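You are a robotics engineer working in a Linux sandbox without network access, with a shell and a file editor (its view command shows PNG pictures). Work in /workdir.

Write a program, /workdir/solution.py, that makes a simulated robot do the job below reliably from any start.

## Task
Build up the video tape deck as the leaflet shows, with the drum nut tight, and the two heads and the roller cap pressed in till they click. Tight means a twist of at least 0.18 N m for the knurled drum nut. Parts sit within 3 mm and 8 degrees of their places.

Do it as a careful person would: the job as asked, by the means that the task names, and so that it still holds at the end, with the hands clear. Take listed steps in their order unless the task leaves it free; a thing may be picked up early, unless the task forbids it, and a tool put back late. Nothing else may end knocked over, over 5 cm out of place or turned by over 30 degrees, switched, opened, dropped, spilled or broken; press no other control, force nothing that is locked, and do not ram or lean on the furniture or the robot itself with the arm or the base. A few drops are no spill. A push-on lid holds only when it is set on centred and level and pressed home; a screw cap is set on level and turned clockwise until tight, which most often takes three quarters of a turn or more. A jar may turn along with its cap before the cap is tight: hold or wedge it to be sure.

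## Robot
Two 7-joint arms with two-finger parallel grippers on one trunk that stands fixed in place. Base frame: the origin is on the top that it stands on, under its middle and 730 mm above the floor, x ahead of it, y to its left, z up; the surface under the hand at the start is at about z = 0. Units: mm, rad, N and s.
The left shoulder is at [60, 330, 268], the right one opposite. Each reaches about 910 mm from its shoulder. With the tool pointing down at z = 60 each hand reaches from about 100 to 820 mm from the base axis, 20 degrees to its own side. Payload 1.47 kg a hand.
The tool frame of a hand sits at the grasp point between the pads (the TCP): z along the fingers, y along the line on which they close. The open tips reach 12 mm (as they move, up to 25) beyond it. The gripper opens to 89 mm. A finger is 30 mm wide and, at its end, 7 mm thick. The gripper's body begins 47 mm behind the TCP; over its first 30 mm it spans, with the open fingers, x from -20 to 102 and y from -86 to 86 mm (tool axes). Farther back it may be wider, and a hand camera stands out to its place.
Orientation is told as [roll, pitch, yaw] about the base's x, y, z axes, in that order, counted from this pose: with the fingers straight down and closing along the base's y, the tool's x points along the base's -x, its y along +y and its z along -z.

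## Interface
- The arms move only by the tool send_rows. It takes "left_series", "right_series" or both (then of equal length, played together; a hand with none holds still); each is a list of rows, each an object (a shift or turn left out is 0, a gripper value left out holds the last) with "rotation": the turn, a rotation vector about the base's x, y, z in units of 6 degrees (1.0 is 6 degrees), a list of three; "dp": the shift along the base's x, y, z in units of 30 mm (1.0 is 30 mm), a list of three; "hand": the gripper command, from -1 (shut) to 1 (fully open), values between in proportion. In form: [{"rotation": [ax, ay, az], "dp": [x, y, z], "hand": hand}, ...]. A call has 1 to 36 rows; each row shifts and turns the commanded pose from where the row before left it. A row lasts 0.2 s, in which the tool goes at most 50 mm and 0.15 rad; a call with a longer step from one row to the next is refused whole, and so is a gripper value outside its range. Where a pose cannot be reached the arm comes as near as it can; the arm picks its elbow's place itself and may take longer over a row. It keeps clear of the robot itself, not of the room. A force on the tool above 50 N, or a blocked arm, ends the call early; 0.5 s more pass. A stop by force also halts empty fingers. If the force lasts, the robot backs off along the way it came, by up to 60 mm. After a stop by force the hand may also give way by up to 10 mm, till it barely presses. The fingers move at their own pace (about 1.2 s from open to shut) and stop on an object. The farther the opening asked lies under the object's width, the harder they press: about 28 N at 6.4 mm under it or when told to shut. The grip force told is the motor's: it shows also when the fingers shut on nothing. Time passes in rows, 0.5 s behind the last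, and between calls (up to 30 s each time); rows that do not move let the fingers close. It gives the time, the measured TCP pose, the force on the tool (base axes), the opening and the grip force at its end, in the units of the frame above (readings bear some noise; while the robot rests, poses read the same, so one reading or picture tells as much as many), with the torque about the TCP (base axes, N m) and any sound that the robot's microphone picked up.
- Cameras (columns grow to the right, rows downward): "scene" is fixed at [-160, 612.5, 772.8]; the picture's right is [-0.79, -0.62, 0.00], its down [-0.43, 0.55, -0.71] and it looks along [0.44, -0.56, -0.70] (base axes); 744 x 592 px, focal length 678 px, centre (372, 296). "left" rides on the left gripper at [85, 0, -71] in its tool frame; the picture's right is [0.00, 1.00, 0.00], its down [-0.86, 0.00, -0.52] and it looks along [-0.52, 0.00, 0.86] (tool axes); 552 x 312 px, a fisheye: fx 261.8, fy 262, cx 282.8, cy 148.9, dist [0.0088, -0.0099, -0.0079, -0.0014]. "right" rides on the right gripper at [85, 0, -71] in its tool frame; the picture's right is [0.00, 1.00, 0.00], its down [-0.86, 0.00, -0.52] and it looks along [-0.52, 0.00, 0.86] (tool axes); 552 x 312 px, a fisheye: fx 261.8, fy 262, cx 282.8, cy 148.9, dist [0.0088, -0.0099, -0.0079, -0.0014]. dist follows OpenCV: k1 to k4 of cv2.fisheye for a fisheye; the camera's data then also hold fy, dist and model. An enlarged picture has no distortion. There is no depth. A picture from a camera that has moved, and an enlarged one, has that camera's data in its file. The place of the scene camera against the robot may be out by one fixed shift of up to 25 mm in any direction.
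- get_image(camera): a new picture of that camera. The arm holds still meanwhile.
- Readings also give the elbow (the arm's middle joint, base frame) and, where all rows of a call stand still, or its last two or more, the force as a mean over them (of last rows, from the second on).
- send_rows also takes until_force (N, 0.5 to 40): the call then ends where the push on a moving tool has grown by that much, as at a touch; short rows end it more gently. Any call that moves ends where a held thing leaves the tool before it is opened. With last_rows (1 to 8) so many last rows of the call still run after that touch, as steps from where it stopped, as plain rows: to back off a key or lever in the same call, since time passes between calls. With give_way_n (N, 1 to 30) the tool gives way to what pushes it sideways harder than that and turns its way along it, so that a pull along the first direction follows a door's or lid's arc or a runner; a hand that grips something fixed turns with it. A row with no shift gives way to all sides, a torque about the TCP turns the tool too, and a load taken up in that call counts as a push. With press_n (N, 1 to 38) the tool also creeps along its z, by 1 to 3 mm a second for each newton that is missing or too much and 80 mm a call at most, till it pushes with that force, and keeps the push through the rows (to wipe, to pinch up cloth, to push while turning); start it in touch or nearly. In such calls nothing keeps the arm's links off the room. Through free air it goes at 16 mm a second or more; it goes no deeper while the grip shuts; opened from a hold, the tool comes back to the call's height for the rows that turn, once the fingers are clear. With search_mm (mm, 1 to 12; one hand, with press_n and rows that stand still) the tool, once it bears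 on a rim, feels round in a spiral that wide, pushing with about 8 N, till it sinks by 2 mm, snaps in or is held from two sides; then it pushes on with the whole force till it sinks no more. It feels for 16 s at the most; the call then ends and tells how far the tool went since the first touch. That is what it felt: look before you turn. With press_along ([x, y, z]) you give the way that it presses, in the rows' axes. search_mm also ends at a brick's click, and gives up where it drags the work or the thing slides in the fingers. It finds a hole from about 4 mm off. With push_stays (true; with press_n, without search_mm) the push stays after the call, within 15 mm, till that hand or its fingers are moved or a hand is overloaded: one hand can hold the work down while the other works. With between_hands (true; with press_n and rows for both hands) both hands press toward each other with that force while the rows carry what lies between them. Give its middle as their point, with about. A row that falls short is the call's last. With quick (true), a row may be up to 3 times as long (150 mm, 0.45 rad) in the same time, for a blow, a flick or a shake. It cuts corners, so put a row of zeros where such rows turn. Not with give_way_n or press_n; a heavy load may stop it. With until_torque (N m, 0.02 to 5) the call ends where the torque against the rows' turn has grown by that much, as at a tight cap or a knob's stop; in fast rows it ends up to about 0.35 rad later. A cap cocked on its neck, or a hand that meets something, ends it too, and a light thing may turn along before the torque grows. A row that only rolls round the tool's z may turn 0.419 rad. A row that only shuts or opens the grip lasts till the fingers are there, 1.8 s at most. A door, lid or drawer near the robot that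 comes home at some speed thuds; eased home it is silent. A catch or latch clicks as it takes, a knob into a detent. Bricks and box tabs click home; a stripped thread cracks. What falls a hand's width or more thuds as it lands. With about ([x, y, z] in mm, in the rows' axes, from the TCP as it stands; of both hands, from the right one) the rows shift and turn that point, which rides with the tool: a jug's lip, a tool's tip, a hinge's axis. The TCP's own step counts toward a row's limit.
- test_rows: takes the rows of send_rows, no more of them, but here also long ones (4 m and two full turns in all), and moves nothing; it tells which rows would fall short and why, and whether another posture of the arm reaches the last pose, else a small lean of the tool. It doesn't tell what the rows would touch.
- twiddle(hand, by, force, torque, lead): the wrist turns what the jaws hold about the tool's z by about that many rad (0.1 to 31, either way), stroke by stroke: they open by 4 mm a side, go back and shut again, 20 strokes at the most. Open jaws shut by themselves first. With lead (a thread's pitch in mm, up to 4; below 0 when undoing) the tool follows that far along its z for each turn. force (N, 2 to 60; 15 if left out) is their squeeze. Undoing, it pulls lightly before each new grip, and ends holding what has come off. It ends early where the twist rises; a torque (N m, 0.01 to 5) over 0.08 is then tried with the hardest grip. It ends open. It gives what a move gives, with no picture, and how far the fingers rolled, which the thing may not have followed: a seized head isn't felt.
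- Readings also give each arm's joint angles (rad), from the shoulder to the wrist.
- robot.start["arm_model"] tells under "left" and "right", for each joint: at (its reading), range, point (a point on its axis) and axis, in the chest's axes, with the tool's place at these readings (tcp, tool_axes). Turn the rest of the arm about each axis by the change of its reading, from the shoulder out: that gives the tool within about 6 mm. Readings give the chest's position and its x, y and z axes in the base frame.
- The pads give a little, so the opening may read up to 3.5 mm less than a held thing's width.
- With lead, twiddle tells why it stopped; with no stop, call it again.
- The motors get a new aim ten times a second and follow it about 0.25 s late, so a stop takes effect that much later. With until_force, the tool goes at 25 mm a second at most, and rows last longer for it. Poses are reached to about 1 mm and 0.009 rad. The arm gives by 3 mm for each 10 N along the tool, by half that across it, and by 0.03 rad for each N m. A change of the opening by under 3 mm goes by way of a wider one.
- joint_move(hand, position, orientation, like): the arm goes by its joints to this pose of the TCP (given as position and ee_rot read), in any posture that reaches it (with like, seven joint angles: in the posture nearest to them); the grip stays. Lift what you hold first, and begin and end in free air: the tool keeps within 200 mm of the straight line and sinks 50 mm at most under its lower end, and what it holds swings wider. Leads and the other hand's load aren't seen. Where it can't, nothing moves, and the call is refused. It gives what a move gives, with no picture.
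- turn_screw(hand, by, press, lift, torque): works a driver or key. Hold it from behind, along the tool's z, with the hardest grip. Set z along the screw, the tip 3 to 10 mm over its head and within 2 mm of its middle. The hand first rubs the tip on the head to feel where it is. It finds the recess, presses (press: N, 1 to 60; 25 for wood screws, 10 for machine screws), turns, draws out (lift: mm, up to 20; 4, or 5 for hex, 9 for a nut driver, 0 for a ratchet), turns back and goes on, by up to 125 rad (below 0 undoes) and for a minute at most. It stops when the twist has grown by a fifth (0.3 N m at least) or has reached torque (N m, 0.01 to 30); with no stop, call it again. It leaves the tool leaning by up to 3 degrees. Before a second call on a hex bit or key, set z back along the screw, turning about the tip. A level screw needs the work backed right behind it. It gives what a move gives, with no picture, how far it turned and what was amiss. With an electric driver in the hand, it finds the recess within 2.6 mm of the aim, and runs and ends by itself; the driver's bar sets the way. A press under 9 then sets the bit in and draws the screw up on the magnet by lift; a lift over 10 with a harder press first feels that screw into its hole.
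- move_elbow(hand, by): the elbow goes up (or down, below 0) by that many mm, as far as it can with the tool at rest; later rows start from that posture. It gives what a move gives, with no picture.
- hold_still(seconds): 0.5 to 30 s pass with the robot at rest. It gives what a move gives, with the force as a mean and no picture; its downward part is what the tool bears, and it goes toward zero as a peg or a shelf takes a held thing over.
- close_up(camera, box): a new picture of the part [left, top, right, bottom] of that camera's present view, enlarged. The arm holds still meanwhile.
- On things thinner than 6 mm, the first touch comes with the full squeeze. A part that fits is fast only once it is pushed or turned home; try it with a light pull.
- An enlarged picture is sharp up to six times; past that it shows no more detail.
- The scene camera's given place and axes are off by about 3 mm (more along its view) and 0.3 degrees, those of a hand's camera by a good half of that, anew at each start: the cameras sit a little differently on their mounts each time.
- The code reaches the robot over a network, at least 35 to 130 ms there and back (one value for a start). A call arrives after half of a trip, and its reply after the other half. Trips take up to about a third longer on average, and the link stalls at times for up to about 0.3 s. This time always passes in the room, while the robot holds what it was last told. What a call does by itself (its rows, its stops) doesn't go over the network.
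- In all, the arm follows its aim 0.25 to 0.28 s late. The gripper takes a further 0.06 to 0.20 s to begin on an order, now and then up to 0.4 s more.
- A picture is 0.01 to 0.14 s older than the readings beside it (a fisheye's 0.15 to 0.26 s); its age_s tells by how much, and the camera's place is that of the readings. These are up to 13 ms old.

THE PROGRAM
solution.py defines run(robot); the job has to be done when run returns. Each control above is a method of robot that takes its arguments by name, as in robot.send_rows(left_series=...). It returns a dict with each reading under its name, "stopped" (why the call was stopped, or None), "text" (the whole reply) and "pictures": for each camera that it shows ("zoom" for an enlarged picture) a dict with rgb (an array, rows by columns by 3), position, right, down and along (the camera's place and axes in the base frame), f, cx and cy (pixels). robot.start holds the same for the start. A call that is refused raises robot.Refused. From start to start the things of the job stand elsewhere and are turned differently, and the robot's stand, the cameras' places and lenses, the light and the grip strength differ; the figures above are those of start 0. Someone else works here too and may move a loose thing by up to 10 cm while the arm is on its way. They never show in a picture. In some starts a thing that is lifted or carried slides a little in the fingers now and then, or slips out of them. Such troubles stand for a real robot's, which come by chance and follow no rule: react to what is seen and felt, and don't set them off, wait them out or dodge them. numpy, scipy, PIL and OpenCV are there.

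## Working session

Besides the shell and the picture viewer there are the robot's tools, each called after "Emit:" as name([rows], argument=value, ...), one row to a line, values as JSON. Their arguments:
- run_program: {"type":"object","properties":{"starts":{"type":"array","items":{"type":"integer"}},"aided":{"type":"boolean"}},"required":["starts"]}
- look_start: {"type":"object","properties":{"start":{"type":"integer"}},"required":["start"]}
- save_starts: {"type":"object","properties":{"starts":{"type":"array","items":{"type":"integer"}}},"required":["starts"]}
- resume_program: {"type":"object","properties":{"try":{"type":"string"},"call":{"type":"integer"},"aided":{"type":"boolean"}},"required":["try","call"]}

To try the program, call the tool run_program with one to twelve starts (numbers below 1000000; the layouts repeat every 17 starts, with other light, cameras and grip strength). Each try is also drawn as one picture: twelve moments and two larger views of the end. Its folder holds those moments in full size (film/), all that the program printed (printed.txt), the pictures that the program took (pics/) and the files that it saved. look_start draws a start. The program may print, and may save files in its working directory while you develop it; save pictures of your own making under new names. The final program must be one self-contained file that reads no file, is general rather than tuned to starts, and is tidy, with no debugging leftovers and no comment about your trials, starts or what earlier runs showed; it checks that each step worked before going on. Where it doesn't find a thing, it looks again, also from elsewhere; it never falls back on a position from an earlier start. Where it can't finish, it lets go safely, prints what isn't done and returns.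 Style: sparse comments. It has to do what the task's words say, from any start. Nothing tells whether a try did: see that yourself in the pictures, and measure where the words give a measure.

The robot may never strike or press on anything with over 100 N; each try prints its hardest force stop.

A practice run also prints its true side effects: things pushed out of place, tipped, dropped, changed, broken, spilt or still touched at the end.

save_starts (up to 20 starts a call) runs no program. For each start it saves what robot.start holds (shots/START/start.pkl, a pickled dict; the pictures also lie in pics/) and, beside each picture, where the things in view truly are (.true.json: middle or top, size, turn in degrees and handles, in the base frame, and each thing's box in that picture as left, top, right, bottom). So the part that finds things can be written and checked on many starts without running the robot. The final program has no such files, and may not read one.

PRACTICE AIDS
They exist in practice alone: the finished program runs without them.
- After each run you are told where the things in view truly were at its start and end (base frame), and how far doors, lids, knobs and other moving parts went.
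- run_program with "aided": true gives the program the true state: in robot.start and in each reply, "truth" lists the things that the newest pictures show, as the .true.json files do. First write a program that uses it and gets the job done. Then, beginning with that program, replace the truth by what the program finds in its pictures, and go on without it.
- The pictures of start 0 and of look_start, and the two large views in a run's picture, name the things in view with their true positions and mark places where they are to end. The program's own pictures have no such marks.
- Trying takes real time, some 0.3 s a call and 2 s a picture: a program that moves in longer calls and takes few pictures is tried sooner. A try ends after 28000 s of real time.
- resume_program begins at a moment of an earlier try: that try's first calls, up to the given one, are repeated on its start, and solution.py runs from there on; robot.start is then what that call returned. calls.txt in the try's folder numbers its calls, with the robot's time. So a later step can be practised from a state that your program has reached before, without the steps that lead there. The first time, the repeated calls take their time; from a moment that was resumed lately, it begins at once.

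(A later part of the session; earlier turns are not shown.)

```bash
cd /workdir; cat src/d_arm.py
```

```text
# ---------------------------------------------------------------- the arms' geometry

UPPER, FORE, WRIST = np.array([52.5, 0, 293]), np.array([-77.5, 0, 342.5]), np.array([-76, 0, 246.8])
FLIP = np.diag([-1., -1., 1.])
LINKS = [  # link, two ends and radius of each capsule of the right arm; the left is its mirror image
    (0, (0, 0, -220), (0, 0, -100), 52), (0, (0, -20, -50), (0, -25, 0), 50), (0, (0, 10, 0), (0, 40, 0), 52),
    (1, (0, 85, 0), (0, 85, 100), 50), (1, (0, 40, 120), (0, 0, 135), 50),
    (2, (0, 0, 180), (30, 0, 260), 48), (2, (52, 20, 293), (52, -45, 293), 48),
    (3, (0, -87, 0), (-70, -85, 60), 48), (3, (-77, -40, 70), (-77, 0, 75), 48), (3, (-77, 0, 110), (-77, 0, 185), 47),
    (4, (0, -25, -130), (0, -62, -85), 34), (4, (0, -62, -55), (0, -55, 0), 39),
    (5, (0, -20, 0), (0, 18, 0), 42), (5, (-35, 10, -12), (-76, 0, -36), 41), (5, (-76, 0, 0), (-76, 0, 70), 40)]
LINK_PLAY = np.array([0, 6, 18, 18, 10, 6, 0])  # the robot picks its elbow's place itself


def balls_along(a, b, radius, gap):
    a, b = np.array(a, float), np.array(b, float)
    centres = np.linspace(a, b, int(np.ceil(np.linalg.norm(b - a) / gap)) + 1)
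    return np.c_[centres, np.full(len(centres), radius)]


def hand_balls(width):
    """Balls (x, y, z, radius in tool axes) that cover the hand at this opening."""
    tip, half = tip_reach(width), width / 2
    balls = [balls_along((0, 0, -165), (0, 0, -140), 41, 25), balls_along((0, -16, -115), (0, 16, -115), 35, 32),
             balls_along((0, -24, -88), (0, 24, -88), 30, 24), balls_along((0, -30, -66), (0, 30, -66), 24, 20),
             balls_along((70, 0, -88), (40, 0, -120), 13, 16), [[87, 0, -72, 25]]]
    for s in (-1, 1):
        balls.append([[-41, s * 6, -91, 16], [-41, s * 6, -106, 16], [0, s * 42, -161, 15]])
        balls.append(balls_along((-12, s * (half + 3.5), tip - 3), (12, s * (half + 3.5), tip - 3), 4, 6))
        for z in (14, 26, 38):
            balls.append(balls_along((-9, s * (half + 7), tip - z), (9, s * (half + 7), tip - z), 7.5, 9))
        balls.append(balls_along((0, s * (half + 10), tip - 55), (0, s * (half + 25), tip - 77), 19, 28))
        balls.append([[0, s * (half + 13), tip - 92, 17]])
    return np.vstack(balls)


class Solids:
    """Boxes and upright cylinders that the arms have to keep clear of."""

    def __init__(self):
        self.boxes, self.cylinders = [], []

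    def add_box(self, low, high, T=np.eye(4)):
        low, high = np.array(low, float), np.array(high, float)
        self.boxes.append((inverse(T @ pose((low + high) / 2)), (high - low) / 2))

    def add_cylinder(self, x, y, radius, top):
        self.cylinders.append((x, y, radius, top))

    def add_shape(self, shape, T):
        for x, y, r, z0, z1 in shape.rounds[shape.rounds[:, 4] - shape.rounds[:, 3] > 1]:
            if lean(T) < .03:
                top = apply(T, [x, y, z1])
                self.add_cylinder(top[0], top[1], r, top[2])
            else:
                self.add_box((x - r, y - r, z0), (x + r, y + r, z1), T)
        for low, high in shape.blocks[np.ptp(shape.blocks, axis=1).min(1) > .5]:
            self.add_box(low, high, T)

    def distance(self, points):
        flat = points.reshape(-1, 3)
        best = np.full(len(flat), 200.)
        low = np.flatnonzero(flat[:, 2] < 180)
        near = flat[low]
        for T, half in self.boxes:
            among = slice(None) if half.max() > 160 or half[2] > 30 else low
            d = abs(apply(T, flat[among])) - half
            outside = np.maximum(d, 0)
            inside = np.minimum(np.maximum(np.maximum(d[:, 0], d[:, 1]), d[:, 2]), 0)
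            best[among] = np.minimum(best[among], np.sqrt(np.einsum('ij,ij->i', outside, outside)) + inside)
        for x, y, radius, top in self.cylinders:
            a, b = np.hypot(near[:, 0] - x, near[:, 1] - y) - radius, near[:, 2] - top
            best[low] = np.minimum(best[low], np.where((a > 0) & (b > 0), np.hypot(a, b), np.maximum(a, b)))
        return best.reshape(points.shape[:-1])

    def hides(self, eye, points):
        return (self.distance(points + np.linspace(0, .7, 12)[:, None, None] * (eye - points)) < 0).any(0)


class Arm:
    """Kinematics and shape of one arm."""

    def __init__(self, side, start):
        model = start['arm_model'][side]
        self.side = side
        self.shoulder = np.array(model['point'][0]) + start['chest position']
        self.mirror = round(model['axis'][0][2])
        self.sign = np.array([self.mirror, 1.] * 4)[:7]
        self.low, self.high = np.array(model['range']).T
        self.links = [np.vstack([balls_along(a, b, r, 42) for k, a, b, r in LINKS if k == link])
                      * [1, self.mirror, 1, 1] for link in range(6)]

    def frames(self, q):
        q = np.atleast_2d(q) * self.sign
        R = [rot_z(q[:, 0])]
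        for j in range(1, 7):
            R.append(R[-1] @ (rot_y if j % 2 else rot_z)(q[:, j]))
        R[6] = R[6] @ FLIP
        shoulder = np.tile(self.shoulder, (len(q), 1))
        elbow = shoulder + R[2] @ UPPER
        wrist = elbow + R[3] @ FORE
        return R, [shoulder, shoulder, shoulder, elbow, wrist, wrist, wrist + R[5] @ WRIST]

    def tool(self, q):
        R, t = self.frames(q)
        return pose(t[6][0], R[6][0])

    def postures(self, poses, steps=72):
        """All postures that reach these tool poses, sampled over the last joint, and which pose each is for."""
        poses = np.asarray(poses)
        index = np.repeat(np.arange(len(poses)), steps)
        q7 = np.tile(np.linspace(-2.85, 2.85, steps), len(poses))
        R6 = (poses[:, :3, :3] @ FLIP)[index] @ rot_z(-q7)
        d = poses[index, :3, 3] - R6 @ WRIST - self.shoulder
        a, b = np.linalg.norm(UPPER), np.linalg.norm(FORE)
        bend = ((d * d).sum(1) - a * a - b * b) / (2 * a * b)
        q4 = np.arctan2(UPPER[0], UPPER[2]) - np.arctan2(FORE[0], FORE[2]) + np.arccos(bend.clip(-1, 1))
        v4, v6 = rot_y(-q4) @ UPPER + FORE, np.einsum('nji,nj->ni', R6, d)
        k = v4[:, 2] / np.hypot(v6[:, 0], v6[:, 2])
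        ok = (abs(bend) < .99) & (abs(k) < 1)
        index, q4, q7, R6, v4, v6, k = (v[ok] for v in (index, q4, q7, R6, v4, v6, k))
        found, owner = [], []
        for s6 in (1, -1):
            q6 = wrap(s6 * np.arccos(k) - np.arctan2(v6[:, 0], v6[:, 2]))
            u = np.einsum('nij,nj->ni', rot_y(q6), v6)
            q5 = wrap(np.arctan2(0, v4[:, 0]) - np.arctan2(u[:, 1], u[:, 0]))
            M = R6 @ rot_y(-q6) @ rot_z(-q5) @ rot_y(-q4)
            for s in (1, -1):
                q = np.stack([np.arctan2(s * M[:, 1, 2], s * M[:, 0, 2]), s * np.arccos(M[:, 2, 2].clip(-1, 1)),
                              np.arctan2(s * M[:, 2, 1], -s * M[:, 2, 0]), q4, q5, q6, q7], 1) * self.sign
                keep = self.room_to_limits(q) > .12
                found.append(q[keep])
                owner.append(index[keep])
        return np.concatenate(found), np.concatenate(owner)

    def room_to_limits(self, q):
        return np.minimum(q - self.low, self.high - q).min(-1)

    def strain(self, q):
        """A cost that grows near the joints' limits, in twisted postures and where the arm steers badly."""
        room = self.room_to_limits(q)
        stiff = np.maximum(.35 - abs(q[..., 1]), 0) + np.maximum(.35 - abs(np.sin(q[..., 5])), 0)
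        twisted = np.maximum(abs(q[..., :4]) - [2.3, 1.05, 2.1, 2.5], 0) @ [2, 4, 4, 3]
        return np.where(room > .1, 5 * np.maximum(.45 - room, 0) + 2 * stiff + twisted, np.inf)

    def follow(self, q, goals, steps=8):
        """The postures along straight tool moves from q to goals, as the robot's least-motion rule gives them."""
        q, goals = np.array(q, ndmin=2), np.array(goals, ndmin=3)
        R, t = self.frames(q)
        p0, R0 = t[6], R[6]
        twist = turn_vector(goals[:, :3, :3] @ R0.transpose(0, 2, 1))
        trail = []
        for share in np.r_[1:steps + 1, steps] / steps:
            aim = turn(twist * share) @ R0
            error = np.c_[(p0 + (goals[:, :3, 3] - p0) * share - t[6]) / 1000, turn_vector(aim @ R[6].transpose(0, 2, 1))]
            axes = np.stack([R[j][:, :, 1 if j % 2 else 2] * self.sign[j] for j in range(7)], 1)
            J = np.concatenate([np.cross(axes, t[6][:, None] - np.stack(t, 1)) / 1000, axes], 2)
            q = q + (J @ np.linalg.solve(J.transpose(0, 2, 1) @ J + 1e-5 * np.eye(6), error[..., None]))[..., 0]
            R, t = self.frames(q)
            trail.append(q)
        return np.stack(trail, 1), np.linalg.norm(t[6] - goals[:, :3, 3], axis=1)

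    def balls(self, q, hand):
        """Centres (posture, ball, 3), radii and link numbers of the balls that cover arm and hand."""
        R, t = self.frames(q)
        shapes = self.links + [hand]
        centres = [s[:, :3] @ R[j].transpose(0, 2, 1) + t[j][:, None] for j, s in enumerate(shapes)]
        return (np.concatenate(centres, 1), np.concatenate([s[:, 3] for s in shapes]),
                np.repeat(np.arange(7), [len(s) for s in shapes]))


def ball_gap(a, ra, b, rb):
    """Least gap, for each posture, between two sets of balls."""
    square = (a * a).sum(-1)[..., :, None] + (b * b).sum(-1)[..., None, :] - 2 * a @ np.swapaxes(b, -1, -2)
    return (np.sqrt(np.maximum(square, 0)) - ra[:, None] - rb).min((-1, -2))


class Space:
    """Where one arm, with its hand and load, may go among the solids and the other arm."""

    def __init__(self, arm, hand, solids, other, ceiling, play):
        self.arm, self.hand, self.solids, self.other, self.ceiling, self.play = arm, hand, solids, other, ceiling, play

    def clearance(self, q):
        shape = np.shape(q)[:-1]
        q = np.reshape(q, (-1, 7))
        return np.concatenate([[]] + [self.gaps(q[first:first + 100]) for first in range(0, len(q), 100)]).reshape(shape)

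    def gaps(self, q):
        c, r, link = self.arm.balls(q, self.hand)
        moving = link > 0
        gap = (self.solids.distance(c[:, moving]) - r[moving] - self.play * LINK_PLAY[link[moving]]).min(1)
        bulky = (r > 12) | (np.arange(len(r)) % 4 == 0)
        gap = np.minimum(gap, ball_gap(c[:, moving & bulky], r[moving & bulky], *self.other) - 25)
        for first, second, slack in ((link < 2, link > 3, 8), (link < 4, link == 6, 8), (link < 1, link == 3, 0),
                                     (link < 1, link == 6, 16 + 15 * self.play), (link == 4, (link == 6) & (r < 35), 0)):
            gap = np.minimum(gap, ball_gap(c[:, first], r[first], c[:, second & bulky], r[second & bulky]) - slack)
        return gap

    def out_of_bounds(self, q):
        """How far the tool is above or behind the space in front of the robot."""
        tcp = self.arm.frames(q)[1][6]
        return np.maximum(np.maximum(tcp[:, 2] - self.ceiling, 100 - tcp[:, 0]), 0)

    def passable(self, a, b, margin):
        """Whether the straight joint move from a to b is clear."""
        q = np.linspace(a, b, int(abs(b - a).max() / .05) + 3)
        out = self.out_of_bounds(q)
        if out.max() > max(out[0], out[-1]) + 40 or len(q) > 12 and self.clearance(q[3:-3:5]).min() < min(margin, 0):
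            return False
        gap = self.clearance(q)
        way = np.linspace(0, abs(b - a).max(), len(q))
        needed = np.minimum(margin, np.minimum(gap[0] - 2 + 20 * way, gap[-1] - 2 + 20 * way[::-1]))
        return bool((gap >= needed).all())

    def lifted(self, q):
        """The postures near q in which the tool is a little higher, and a little nearer to the front's middle."""
        T = self.arm.tool(q)
        inward = unit(np.array([380, self.arm.shoulder[1] * .6, T[2, 3]]) - T[:3, 3])
        goals = [shifted(T, UP * up + inward * aside) for up, aside in ((70, 0), (70, 70), (160, 40), (0, 90))]
        return list(self.arm.follow([q] * len(goals), goals)[0][:, -1])

    def route(self, start, goal, rounds, seed=0, margin=15):
        """Postures after start, joined by clear joint moves, that end at goal; none if no way is found."""
        if self.passable(start, goal, margin):
            return self.legs(start, goal)
        rng = np.random.default_rng(seed)
        trees = [[[start]], [[goal]]]
        aims = [self.lifted((start + goal) / 2) + self.lifted(start), self.lifted(goal)]
        for attempt in range(rounds):
            side = attempt % 2
            mine, theirs = trees[side], trees[1 - side]
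            spread = min(.15 + attempt / 300, 1)
            q = aims[side].pop(0) if aims[side] else start + (goal - start) * rng.random() + rng.normal(size=7) * spread
            branch = min(mine, key=lambda path: np.linalg.norm(path[-1] - q))
            if self.arm.strain(q) > 2.5 or self.out_of_bounds(q)[0] or self.clearance(q) < margin:
                continue
            if self.passable(branch[-1], q, margin):
                mine.append(branch + [q])
                for far in sorted(theirs, key=lambda path: np.linalg.norm(path[-1] - q))[:3]:
                    if self.passable(q, far[-1], margin):
                        path = mine[-1] + far[::-1]
                        return self.shorten(path[::-1] if side else path, margin)
        return []

    def shorten(self, path, margin):
        kept, i = [], 0
        while i < len(path) - 1:
            j = next(j for j in range(len(path) - 1, i, -1) if j == i + 1 or self.passable(path[i], path[j], margin))
            kept += self.legs(path[i], path[j])
            i = j
        return kept

    def legs(self, a, b):
        """The joint move from a to b, cut into pieces on which the tool keeps near a straight line."""
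        tcp = self.arm.frames(np.linspace(a, b, 17))[1][6]
        share = ((tcp - tcp[0]) @ unit(tcp[-1] - tcp[0])).clip(0, np.linalg.norm(tcp[-1] - tcp[0]))
        astray = np.linalg.norm(tcp - tcp[0] - share[:, None] * unit(tcp[-1] - tcp[0]), axis=1)
        if astray.max() < 130 and tcp[:, 2].min() > min(tcp[0, 2], tcp[-1, 2]) - 30:
            return [b]
        return self.legs(a, (a + b) / 2) + self.legs((a + b) / 2, b)
```

```bash
cd /workdir; sed -n 322,400p runs/030_start135/log.txt | cut -c1-260; echo; sed -n 78,96p runs/030_start210/log.txt | cut -c1-260; grep '"n": 27[5-7]' runs/030_start135/jm.txt; grep '"n": 8[4-6]' runs/030_start210/jm.txt
```

```text
   plan right flip ('20.1', 'pitch 75', array([19.15,  0.  , 31.96]), np.float64(15.4)) 3s
   plan left flip None 2s
>> take clutch wheel
  #265 634s send_rows right_series=2 -> [300.3, -350.0, 519.8] F[0.1, -0.2, 0.2] M[-0.01, 0.01, 0.0] w28.9 g0 
  #266 636s joint_move hand=right position=[341.88, -270.46, 519.75] -> [341.6, -270.7, 520.3] F[-0.2, -0.3, -0.3] M[0.0, 0.02, 0.01] w28.9 g0 
  #267 642s joint_move hand=right position=[274.3, -287.78, 158.27] -> [273.9, -288.8, 158.5] F[0.3, -0.2, -0.2] M[0.0, 0.0, 0.0] w28.9 g0 
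  #268 643s joint_move hand=right position=[213.52, -305.06, 136.05] -> [213.3, -305.3, 135.9] F[-0.6, 0.1, -0.3] M[0.0, 0.05, -0.05] w28.9 g0 
  #269 648s send_rows right_series=18 until_force=5 -> [213.7, -305.5, 48.0] F[-0.2, -0.4, 1.1] M[-0.02, 0.0, 0.03] w28.9 g0 
  #271 p051 right
  #272 650s send_rows right_series=1 -> [213.6, -305.5, 47.9] F[-0.7, 0.1, 0.1] M[-0.04, 0.02, 0.01] w28.9 g0 
  #273 652s send_rows right_series=6 until_force=5 -> [216.6, -332.1, 40.8] F[0.5, 0.3, -0.7] M[-0.02, 0.02, 0.02] w28.9 g0 
  #274 653s send_rows right_series=2 -> [216.6, -332.1, 40.8] F[0.3, -0.4, 0.6] M[-0.02, 0.02, 0.01] w14.0 g28 
  #275 658s send_rows right_series=22 until_force=12 -> [216.8, -332.8, 148.9] F[-0.2, 0.5, -0.5] M[0.01, 0.03, 0.01] w14.0 g28 
  #276 660s joint_move hand=right position=[296.85, -215.38, 148.67] -> [296.7, -215.5, 148.7] F[1.1, 0.1, -0.6] M[0.0, 0.0, 0.0] w14.0 g28 
  #277 662s joint_move hand=right position=[384.68, -254.57, 219.37] -> [315.5, -235.3, 163.4] F[-0.1, 0.5, -1.4] M[0.01, 0.01, 0.0] w14.0 g27 the right forearm leant on something, up to 66 N | stops so far: 1 | stopped (right hand): the arm was blocked (forea
PRINT flip clutch wheel stopped (right hand): the arm was blocked (forearm on something outside)
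>> back_off
  #278 stops so far: 1
>> set_down clutch wheel
  #279 665s joint_move hand=right position=[375.8, -200.4, 233.44] -> [375.6, -200.3, 233.5] F[-0.5, 1.3, -0.3] M[0.0, 0.0, -0.01] w14.0 g28 stops so far: 1
  #280 667s joint_move hand=right position=[216.9, -332.07, 147.58] -> [216.7, -332.7, 147.8] F[0.2, 0.8, -0.4] M[0.0, -0.03, -0.01] w14.0 g28 stops so far: 1
  #281 stops so far: 1
  #282 p052 right
   held [-0.5, 0.1, -0.4] [[-0.6, 0.2, -0.4]] [0.74 0.59 0.59 0.23 0.23 0.23 0.1  0.07]
  #283 673s send_rows right_series=21 until_force=4 -> [217.0, -332.4, 44.7] F[0.0, 0.0, -0.3] M[0.01, -0.01, 0.01] w14.0 g28 stops so far: 1
  #284 674s send_rows right_series=5 press_n=2 press_along=[0, 0, -1] -> [216.9, -332.5, 42.6] F[0.8, 0.8, -0.4] M[0.02, 0.03, 0.0] w14.0 g28 stops so far: 1
  #285 675s send_rows right_series=1 -> [217.0, -332.6, 42.7] F[-0.1, 0.2, -0.8] M[0.03, -0.03, 0.04] w14.0 g28 stops so far: 1
  #286 676s send_rows right_series=2 -> [217.1, -331.7, 42.7] F[0.3, -0.2, 0.8] M[0.04, 0.0, -0.01] w29.4 g0 stops so far: 1
  #287 678s send_rows right_series=6 until_force=5 -> [213.1, -303.3, 50.1] F[0.0, -0.7, -0.2] M[-0.03, 0.0, 0.02] w29.4 g0 stops so far: 1
  #288 682s send_rows right_series=18 until_force=12 -> [213.3, -304.3, 136.9] F[0.2, 0.1, 0.0] M[0.02, 0.0, 0.0] w29.4 g0 stops so far: 1
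>> inspect clutch wheel
  #289 686s joint_move hand=right position=[437.24, -315.66, 395.06] -> [437.7, -315.7, 395.5] F[-0.3, 0.8, 0.8] M[-0.01, 0.01, -0.01] w29.4 g0 stops so far: 1
  #290 692s joint_move hand=right position=[286.83, -296.16, 164.78] -> [286.8, -296.0, 164.7] F[-0.5, 0.4, 0.1] M[-0.04, -0.02, 0.01] w29.4 g0 stops so far: 1
  #291 stops so far: 1
  #292 p053 right
   pin 1 1 [ 218.44 -352.88   19.03] lean 0 share 0.85 edges 0.74
  #293 696s joint_move hand=right position=[386.36, -352.88, 140.93] -> [386.0, -352.5, 140.5] F[0.9, -0.3, 0.9] M[0.0, 0.02, -0.01] w29.4 g0 stops so far: 1
  #294 stops so far: 1
  #295 p054 right
   pin 2 1 [ 218.35 -352.88   19.03] lean 0 share 0.82 edges 0.73
   plan right flip None 1s
  #296 702s joint_move hand=right position=[300.0, -350.0, 520.0] -> [299.9, -349.7, 519.9] F[0.2, 0.6, -0.6] M[0.05, -0.01, -0.01] w29.4 g0 stops so far: 1
   plan left flip None 1s
   plan right flip ('20.0', 'pitch 75', array([19.15,  0.  , 31.96]), np.float64(15.4)) 2s
   plan left flip None 2s
>> take clutch wheel
  #297 708s send_rows right_series=2 -> [300.2, -349.8, 519.6] F[0.5, -0.3, 0.6] M[-0.03, 0.0, -0.01] w29.4 g0 stops so far: 1
  #298 710s joint_move hand=right position=[342.04, -270.39, 519.4] -> [342.5, -269.5, 519.8] F[0.5, 0.6, 0.6] M[0.02, -0.01, 0.02] w29.4 g0 stops so far: 1
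  #299 716s joint_move hand=right position=[273.17, -289.72, 159.48] -> [273.5, -289.3, 159.1] F[-0.3, 0.8, 0.0] M[0.01, 0.0, -0.02] w29.4 g0 stops so far: 1
  #300 717s joint_move hand=right position=[212.21, -305.99, 136.06] -> [211.6, -306.2, 136.2] F[0.1, -0.8, -0.2] M[0.02, -0.01, 0.01] w29.4 g0 stops so far: 1
  #301 721s send_rows right_series=18 until_force=5 -> [211.9, -306.2, 47.8] F[0.1, 0.5, -0.6] M[0.0, -0.03, -0.01] w29.4 g0 stops so far: 1
  #302 stops so far: 1
  #303 p055 right
  #304 723s send_rows right_series=1 -> [211.8, -306.3, 47.9] F[0.4, -0.3, 0.3] M[0.02, -0.01, 0.0] w29.4 g0 stops so far: 1
  #305 725s send_rows right_series=6 until_force=5 -> [215.8, -333.7, 40.4] F[-0.7, 0.2, -0.2] M[-0.02, 0.0, 0.0] w29.4 g0 stops so far: 1
  #306 726s send_rows right_series=2 -> [215.8, -333.6, 40.4] F[-1.0, 0.1, -0.5] M[0.0, -0.02, 0.02] w14.0 g28 stops so far: 1
  #307 732s send_rows right_series=22 until_force=12 -> [216.0, -333.7, 146.6] F[0.4, 0.2, -0.1] M[0.02, 0.0, -0.02] w14.0 g28 stops so far: 1
  #308 734s joint_move hand=right position=[348.02, -260.03, 216.7] -> [348.5, -259.9, 217.1] F[0.2, -1.0, 0.7] M[-0.01, -0.02, -0.02] w14.0 g28 stops so far: 1
  #309 736s joint_move hand=right position=[384.32, -255.2, 149.37] -> [354.7, -249.8, 189.1] F[-0.2, 0.0, 0.2] M[-0.04, -0.04, 0.05] w14.0 g28 the right forearm leant on something, up to 103 N | stops so far: 2 | stopped (right hand): the arm was blocked; the
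PRINT flip clutch wheel stopped (right hand): the arm was blocked
>> back_off
  #310 the right forearm leant on something, up to 24 N | stops so far: 2
>> set_down clutch wheel
  #311 739s joint_move hand=right position=[386.06, -185.96, 259.05] -> [386.6, -186.2, 259.8] F[-0.1, 1.0, 0.1] M[0.05, 0.02, 0.01] w14.0 g28 the right forearm leant on something, up to 13 N | stops so far: 2
  #312 741s joint_move hand=right position=[215.93, -333.6, 147.15] -> [286.4, -256.3, 178.4] F[-0.4, 1.0, -0.1] M[-0.04, -0.01, 0.02] w14.0 g28 the right forearm leant on something, up to 47 N | stops so far: 3 | stopped (right hand): the arm was blocked; the
PRINT stopped (right hand): the arm was blocked
>> finish
>> set_down clutch wheel
  #313 742s joint_move hand=right position=[215.93, -333.6, 147.15] -> [215.3, -334.3, 147.6] F[0.0, 0.1, -0.1] M[-0.03, -0.01, 0.03] w14.0 g28 the right forearm leant on something, up to 23 N | stops so far: 3
  #314 stops so far: 3
  #315 p056 right
   held [-0.7, 0.2, -0.4] [[-0.8, 0.3, -0.4]] [0.75 0.6  0.6  0.23 0.23 0.23 0.15 0.07]
  #316 748s send_rows right_series=21 until_force=4 -> [215.8, -333.8, 43.7] F[-0.1, 0.4, -0.1] M[0.01, -0.02, -0.01] w14.0 g28 stops so far: 3
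  #317 750s send_rows right_series=5 press_n=2 press_along=[0, 0, -1] -> [215.7, -333.9, 41.4] F[0.0, 0.2, -0.2] M[-0.01, 0.0, -0.02] w14.0 g28 stops so far: 3
  #318 750s send_rows right_series=1 -> [215.8, -333.9, 41.5] F[0.3, 0.6, 0.2] M[-0.01, 0.02, -0.03] w14.0 g27 stops so far: 3
  #319 752s send_rows right_series=2 -> [215.8, -334.0, 41.4] F[0.5, -0.6, 0.1] M[0.06, 0.0, -0.04] w29.5 g0 stops so far: 3
  #320 753s send_rows right_series=6 until_force=5 -> [211.9, -305.5, 49.2] F[0.0, -0.4, 0.1] M[-0.01, 0.03, -0.01] w29.5 g0 stops so far: 3
  #321 758s send_rows right_series=18 until_force=12 -> [211.8, -305.3, 138.0] F[0.1, 0.2, 0.0] M[-0.02, 0.01, 0.01] w29.5 g0 stops so far: 3
  #322 761s joint_move hand=right position=[300.0, -350.0, 520.0] -> [300.0, -350.0, 519.0] F[0.4, 0.7, 0.3] M[-0.02, 0.0, 0.01] w29.5 g0 stops so far: 3

  #78 210s joint_move hand=left position=[269.47, 255.96, 153.36] -> [270.2, 255.9, 152.8] F[0.2, 0.1, -0.2] M[-0.03, 0.0, 0.0] w88.7 g0 
  #80 p020 left
   pin 1 1 [202.2  313.46   7.  ] lean 90 share 0.75 edges 0.70
  #81 214s joint_move hand=left position=[370.12, 313.47, 128.9] -> [370.2, 313.5, 128.7] F[-0.2, 0.2, 0.5] M[0.03, -0.04, 0.01] w88.7 g0 
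  #83 p021 left
   pin 2 1 [201.95 313.25   7.  ] lean 90 share 0.78 edges 0.77
   plan left flip None 3s
  #84 222s joint_move hand=left position=[300.0, 350.0, 520.0] -> [300.1, 349.4, 520.0] F[0.1, -0.1, 0.1] M[0.05, 0.01, -0.01] w88.7 g0 
   plan right flip None 3s
   plan left flip ('12.5', 'pitch -90', array([-25.,   0.,  18.]), np.float64(18.0)) 3s
   plan right flip None 2s
>> take erase head
  #85 233s send_rows left_series=2 -> [300.5, 349.6, 519.6] F[-0.1, -0.4, -0.2] M[0.01, 0.01, 0.02] w32.1 g0 
  #86 238s joint_move hand=left position=[489.99, 323.45, 568.13] -> [479.0, 388.5, 708.0] F[-0.6, -0.1, -0.4] M[0.01, 0.01, 0.01] w32.1 g0 the left upper arm leant on something, up to 29 N | stops so far: 1 | stopped (left hand): the arm was blocked; the comm
PRINT flip erase head stopped (left hand): the arm was blocked
>> back_off
  #87 stops so far: 1
>> inspect erase head
  #88 243s joint_move hand=left position=[590.53, 310.14, 352.0] -> [591.2, 310.4, 351.2] F[-0.5, 0.2, 0.8] M[-0.01, -0.01, 0.03] w32.1 g0 stops so far: 1
{"n": 276, "hand": "right", "q": [-0.586, 0.878, 1.595, 2.707, -0.824, 2.218, -2.812], "other": [0.527, -0.593, -0.288, 1.649, -0.18, 2.061, 0.199], "like": [-0.237172764104506, 0.7958446816192803, 1.57715089849867, 2.6576877846175715, -1.214640428251797, 2.206405902617182, -2.5382578505064277], "w": 14.0, "g": 28.3, "got": [-0.239, 0.77, 1.576, 2.658, -1.208, 2.183, -2.55], "dt": 1.8000000000000682}
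{"n": 277, "hand": "right", "q": [-0.239, 0.77, 1.576, 2.658, -1.208, 2.183, -2.55], "other": [0.527, -0.593, -0.288, 1.649, -0.182, 2.061, 0.199], "like": [-0.578630690241117, 0.427887128626004, 1.2613472210085228, 1.9456697686563367, -0.6027548396412094, 1.964672682805552, -0.16809412316038405], "w": 14.0, "g": 27.8, "got": [-0.754, 0.726, 1.763, 2.405, -0.915, 1.955, -2.222], "dt": 1.7999999999999545}
{"n": 84, "hand": "left", "q": [-2.194, -1.021, 1.963, 1.756, 0.452, 2.082, 2.531], "other": [-0.429, -0.562, 0.169, 1.656, 0.099, 2.04, 2.115], "like": [-1.7439946494230807, -0.9157275932622193, 0.49949399553949175, 1.582823672888733, 0.5514310123656063, 2.330550413358573, 2.1192307692307693], "w": 88.7, "g": 0.0, "got": [-1.696, -0.897, 0.504, 1.587, 0.536, 2.309, 2.155], "dt": 7.300000000000011}
{"n": 86, "hand": "left", "q": [-1.698, -0.897, 0.506, 1.587, 0.534, 2.309, 2.155], "other": [-0.429, -0.562, 0.169, 1.656, 0.099, 2.04, 2.115], "like": [-0.5484213196972767, -0.6554489047008045, 0.11810740710367978, 2.1460821935028975, 1.1913135694195511, 1.1027432387745277, 0.45058925657672677], "w": 32.1, "g": 0.1, "got": [1.204, -1.023, -0.487, 1.902, 1.847, -0.429, -1.066], "dt": 4.900000000000006}
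```

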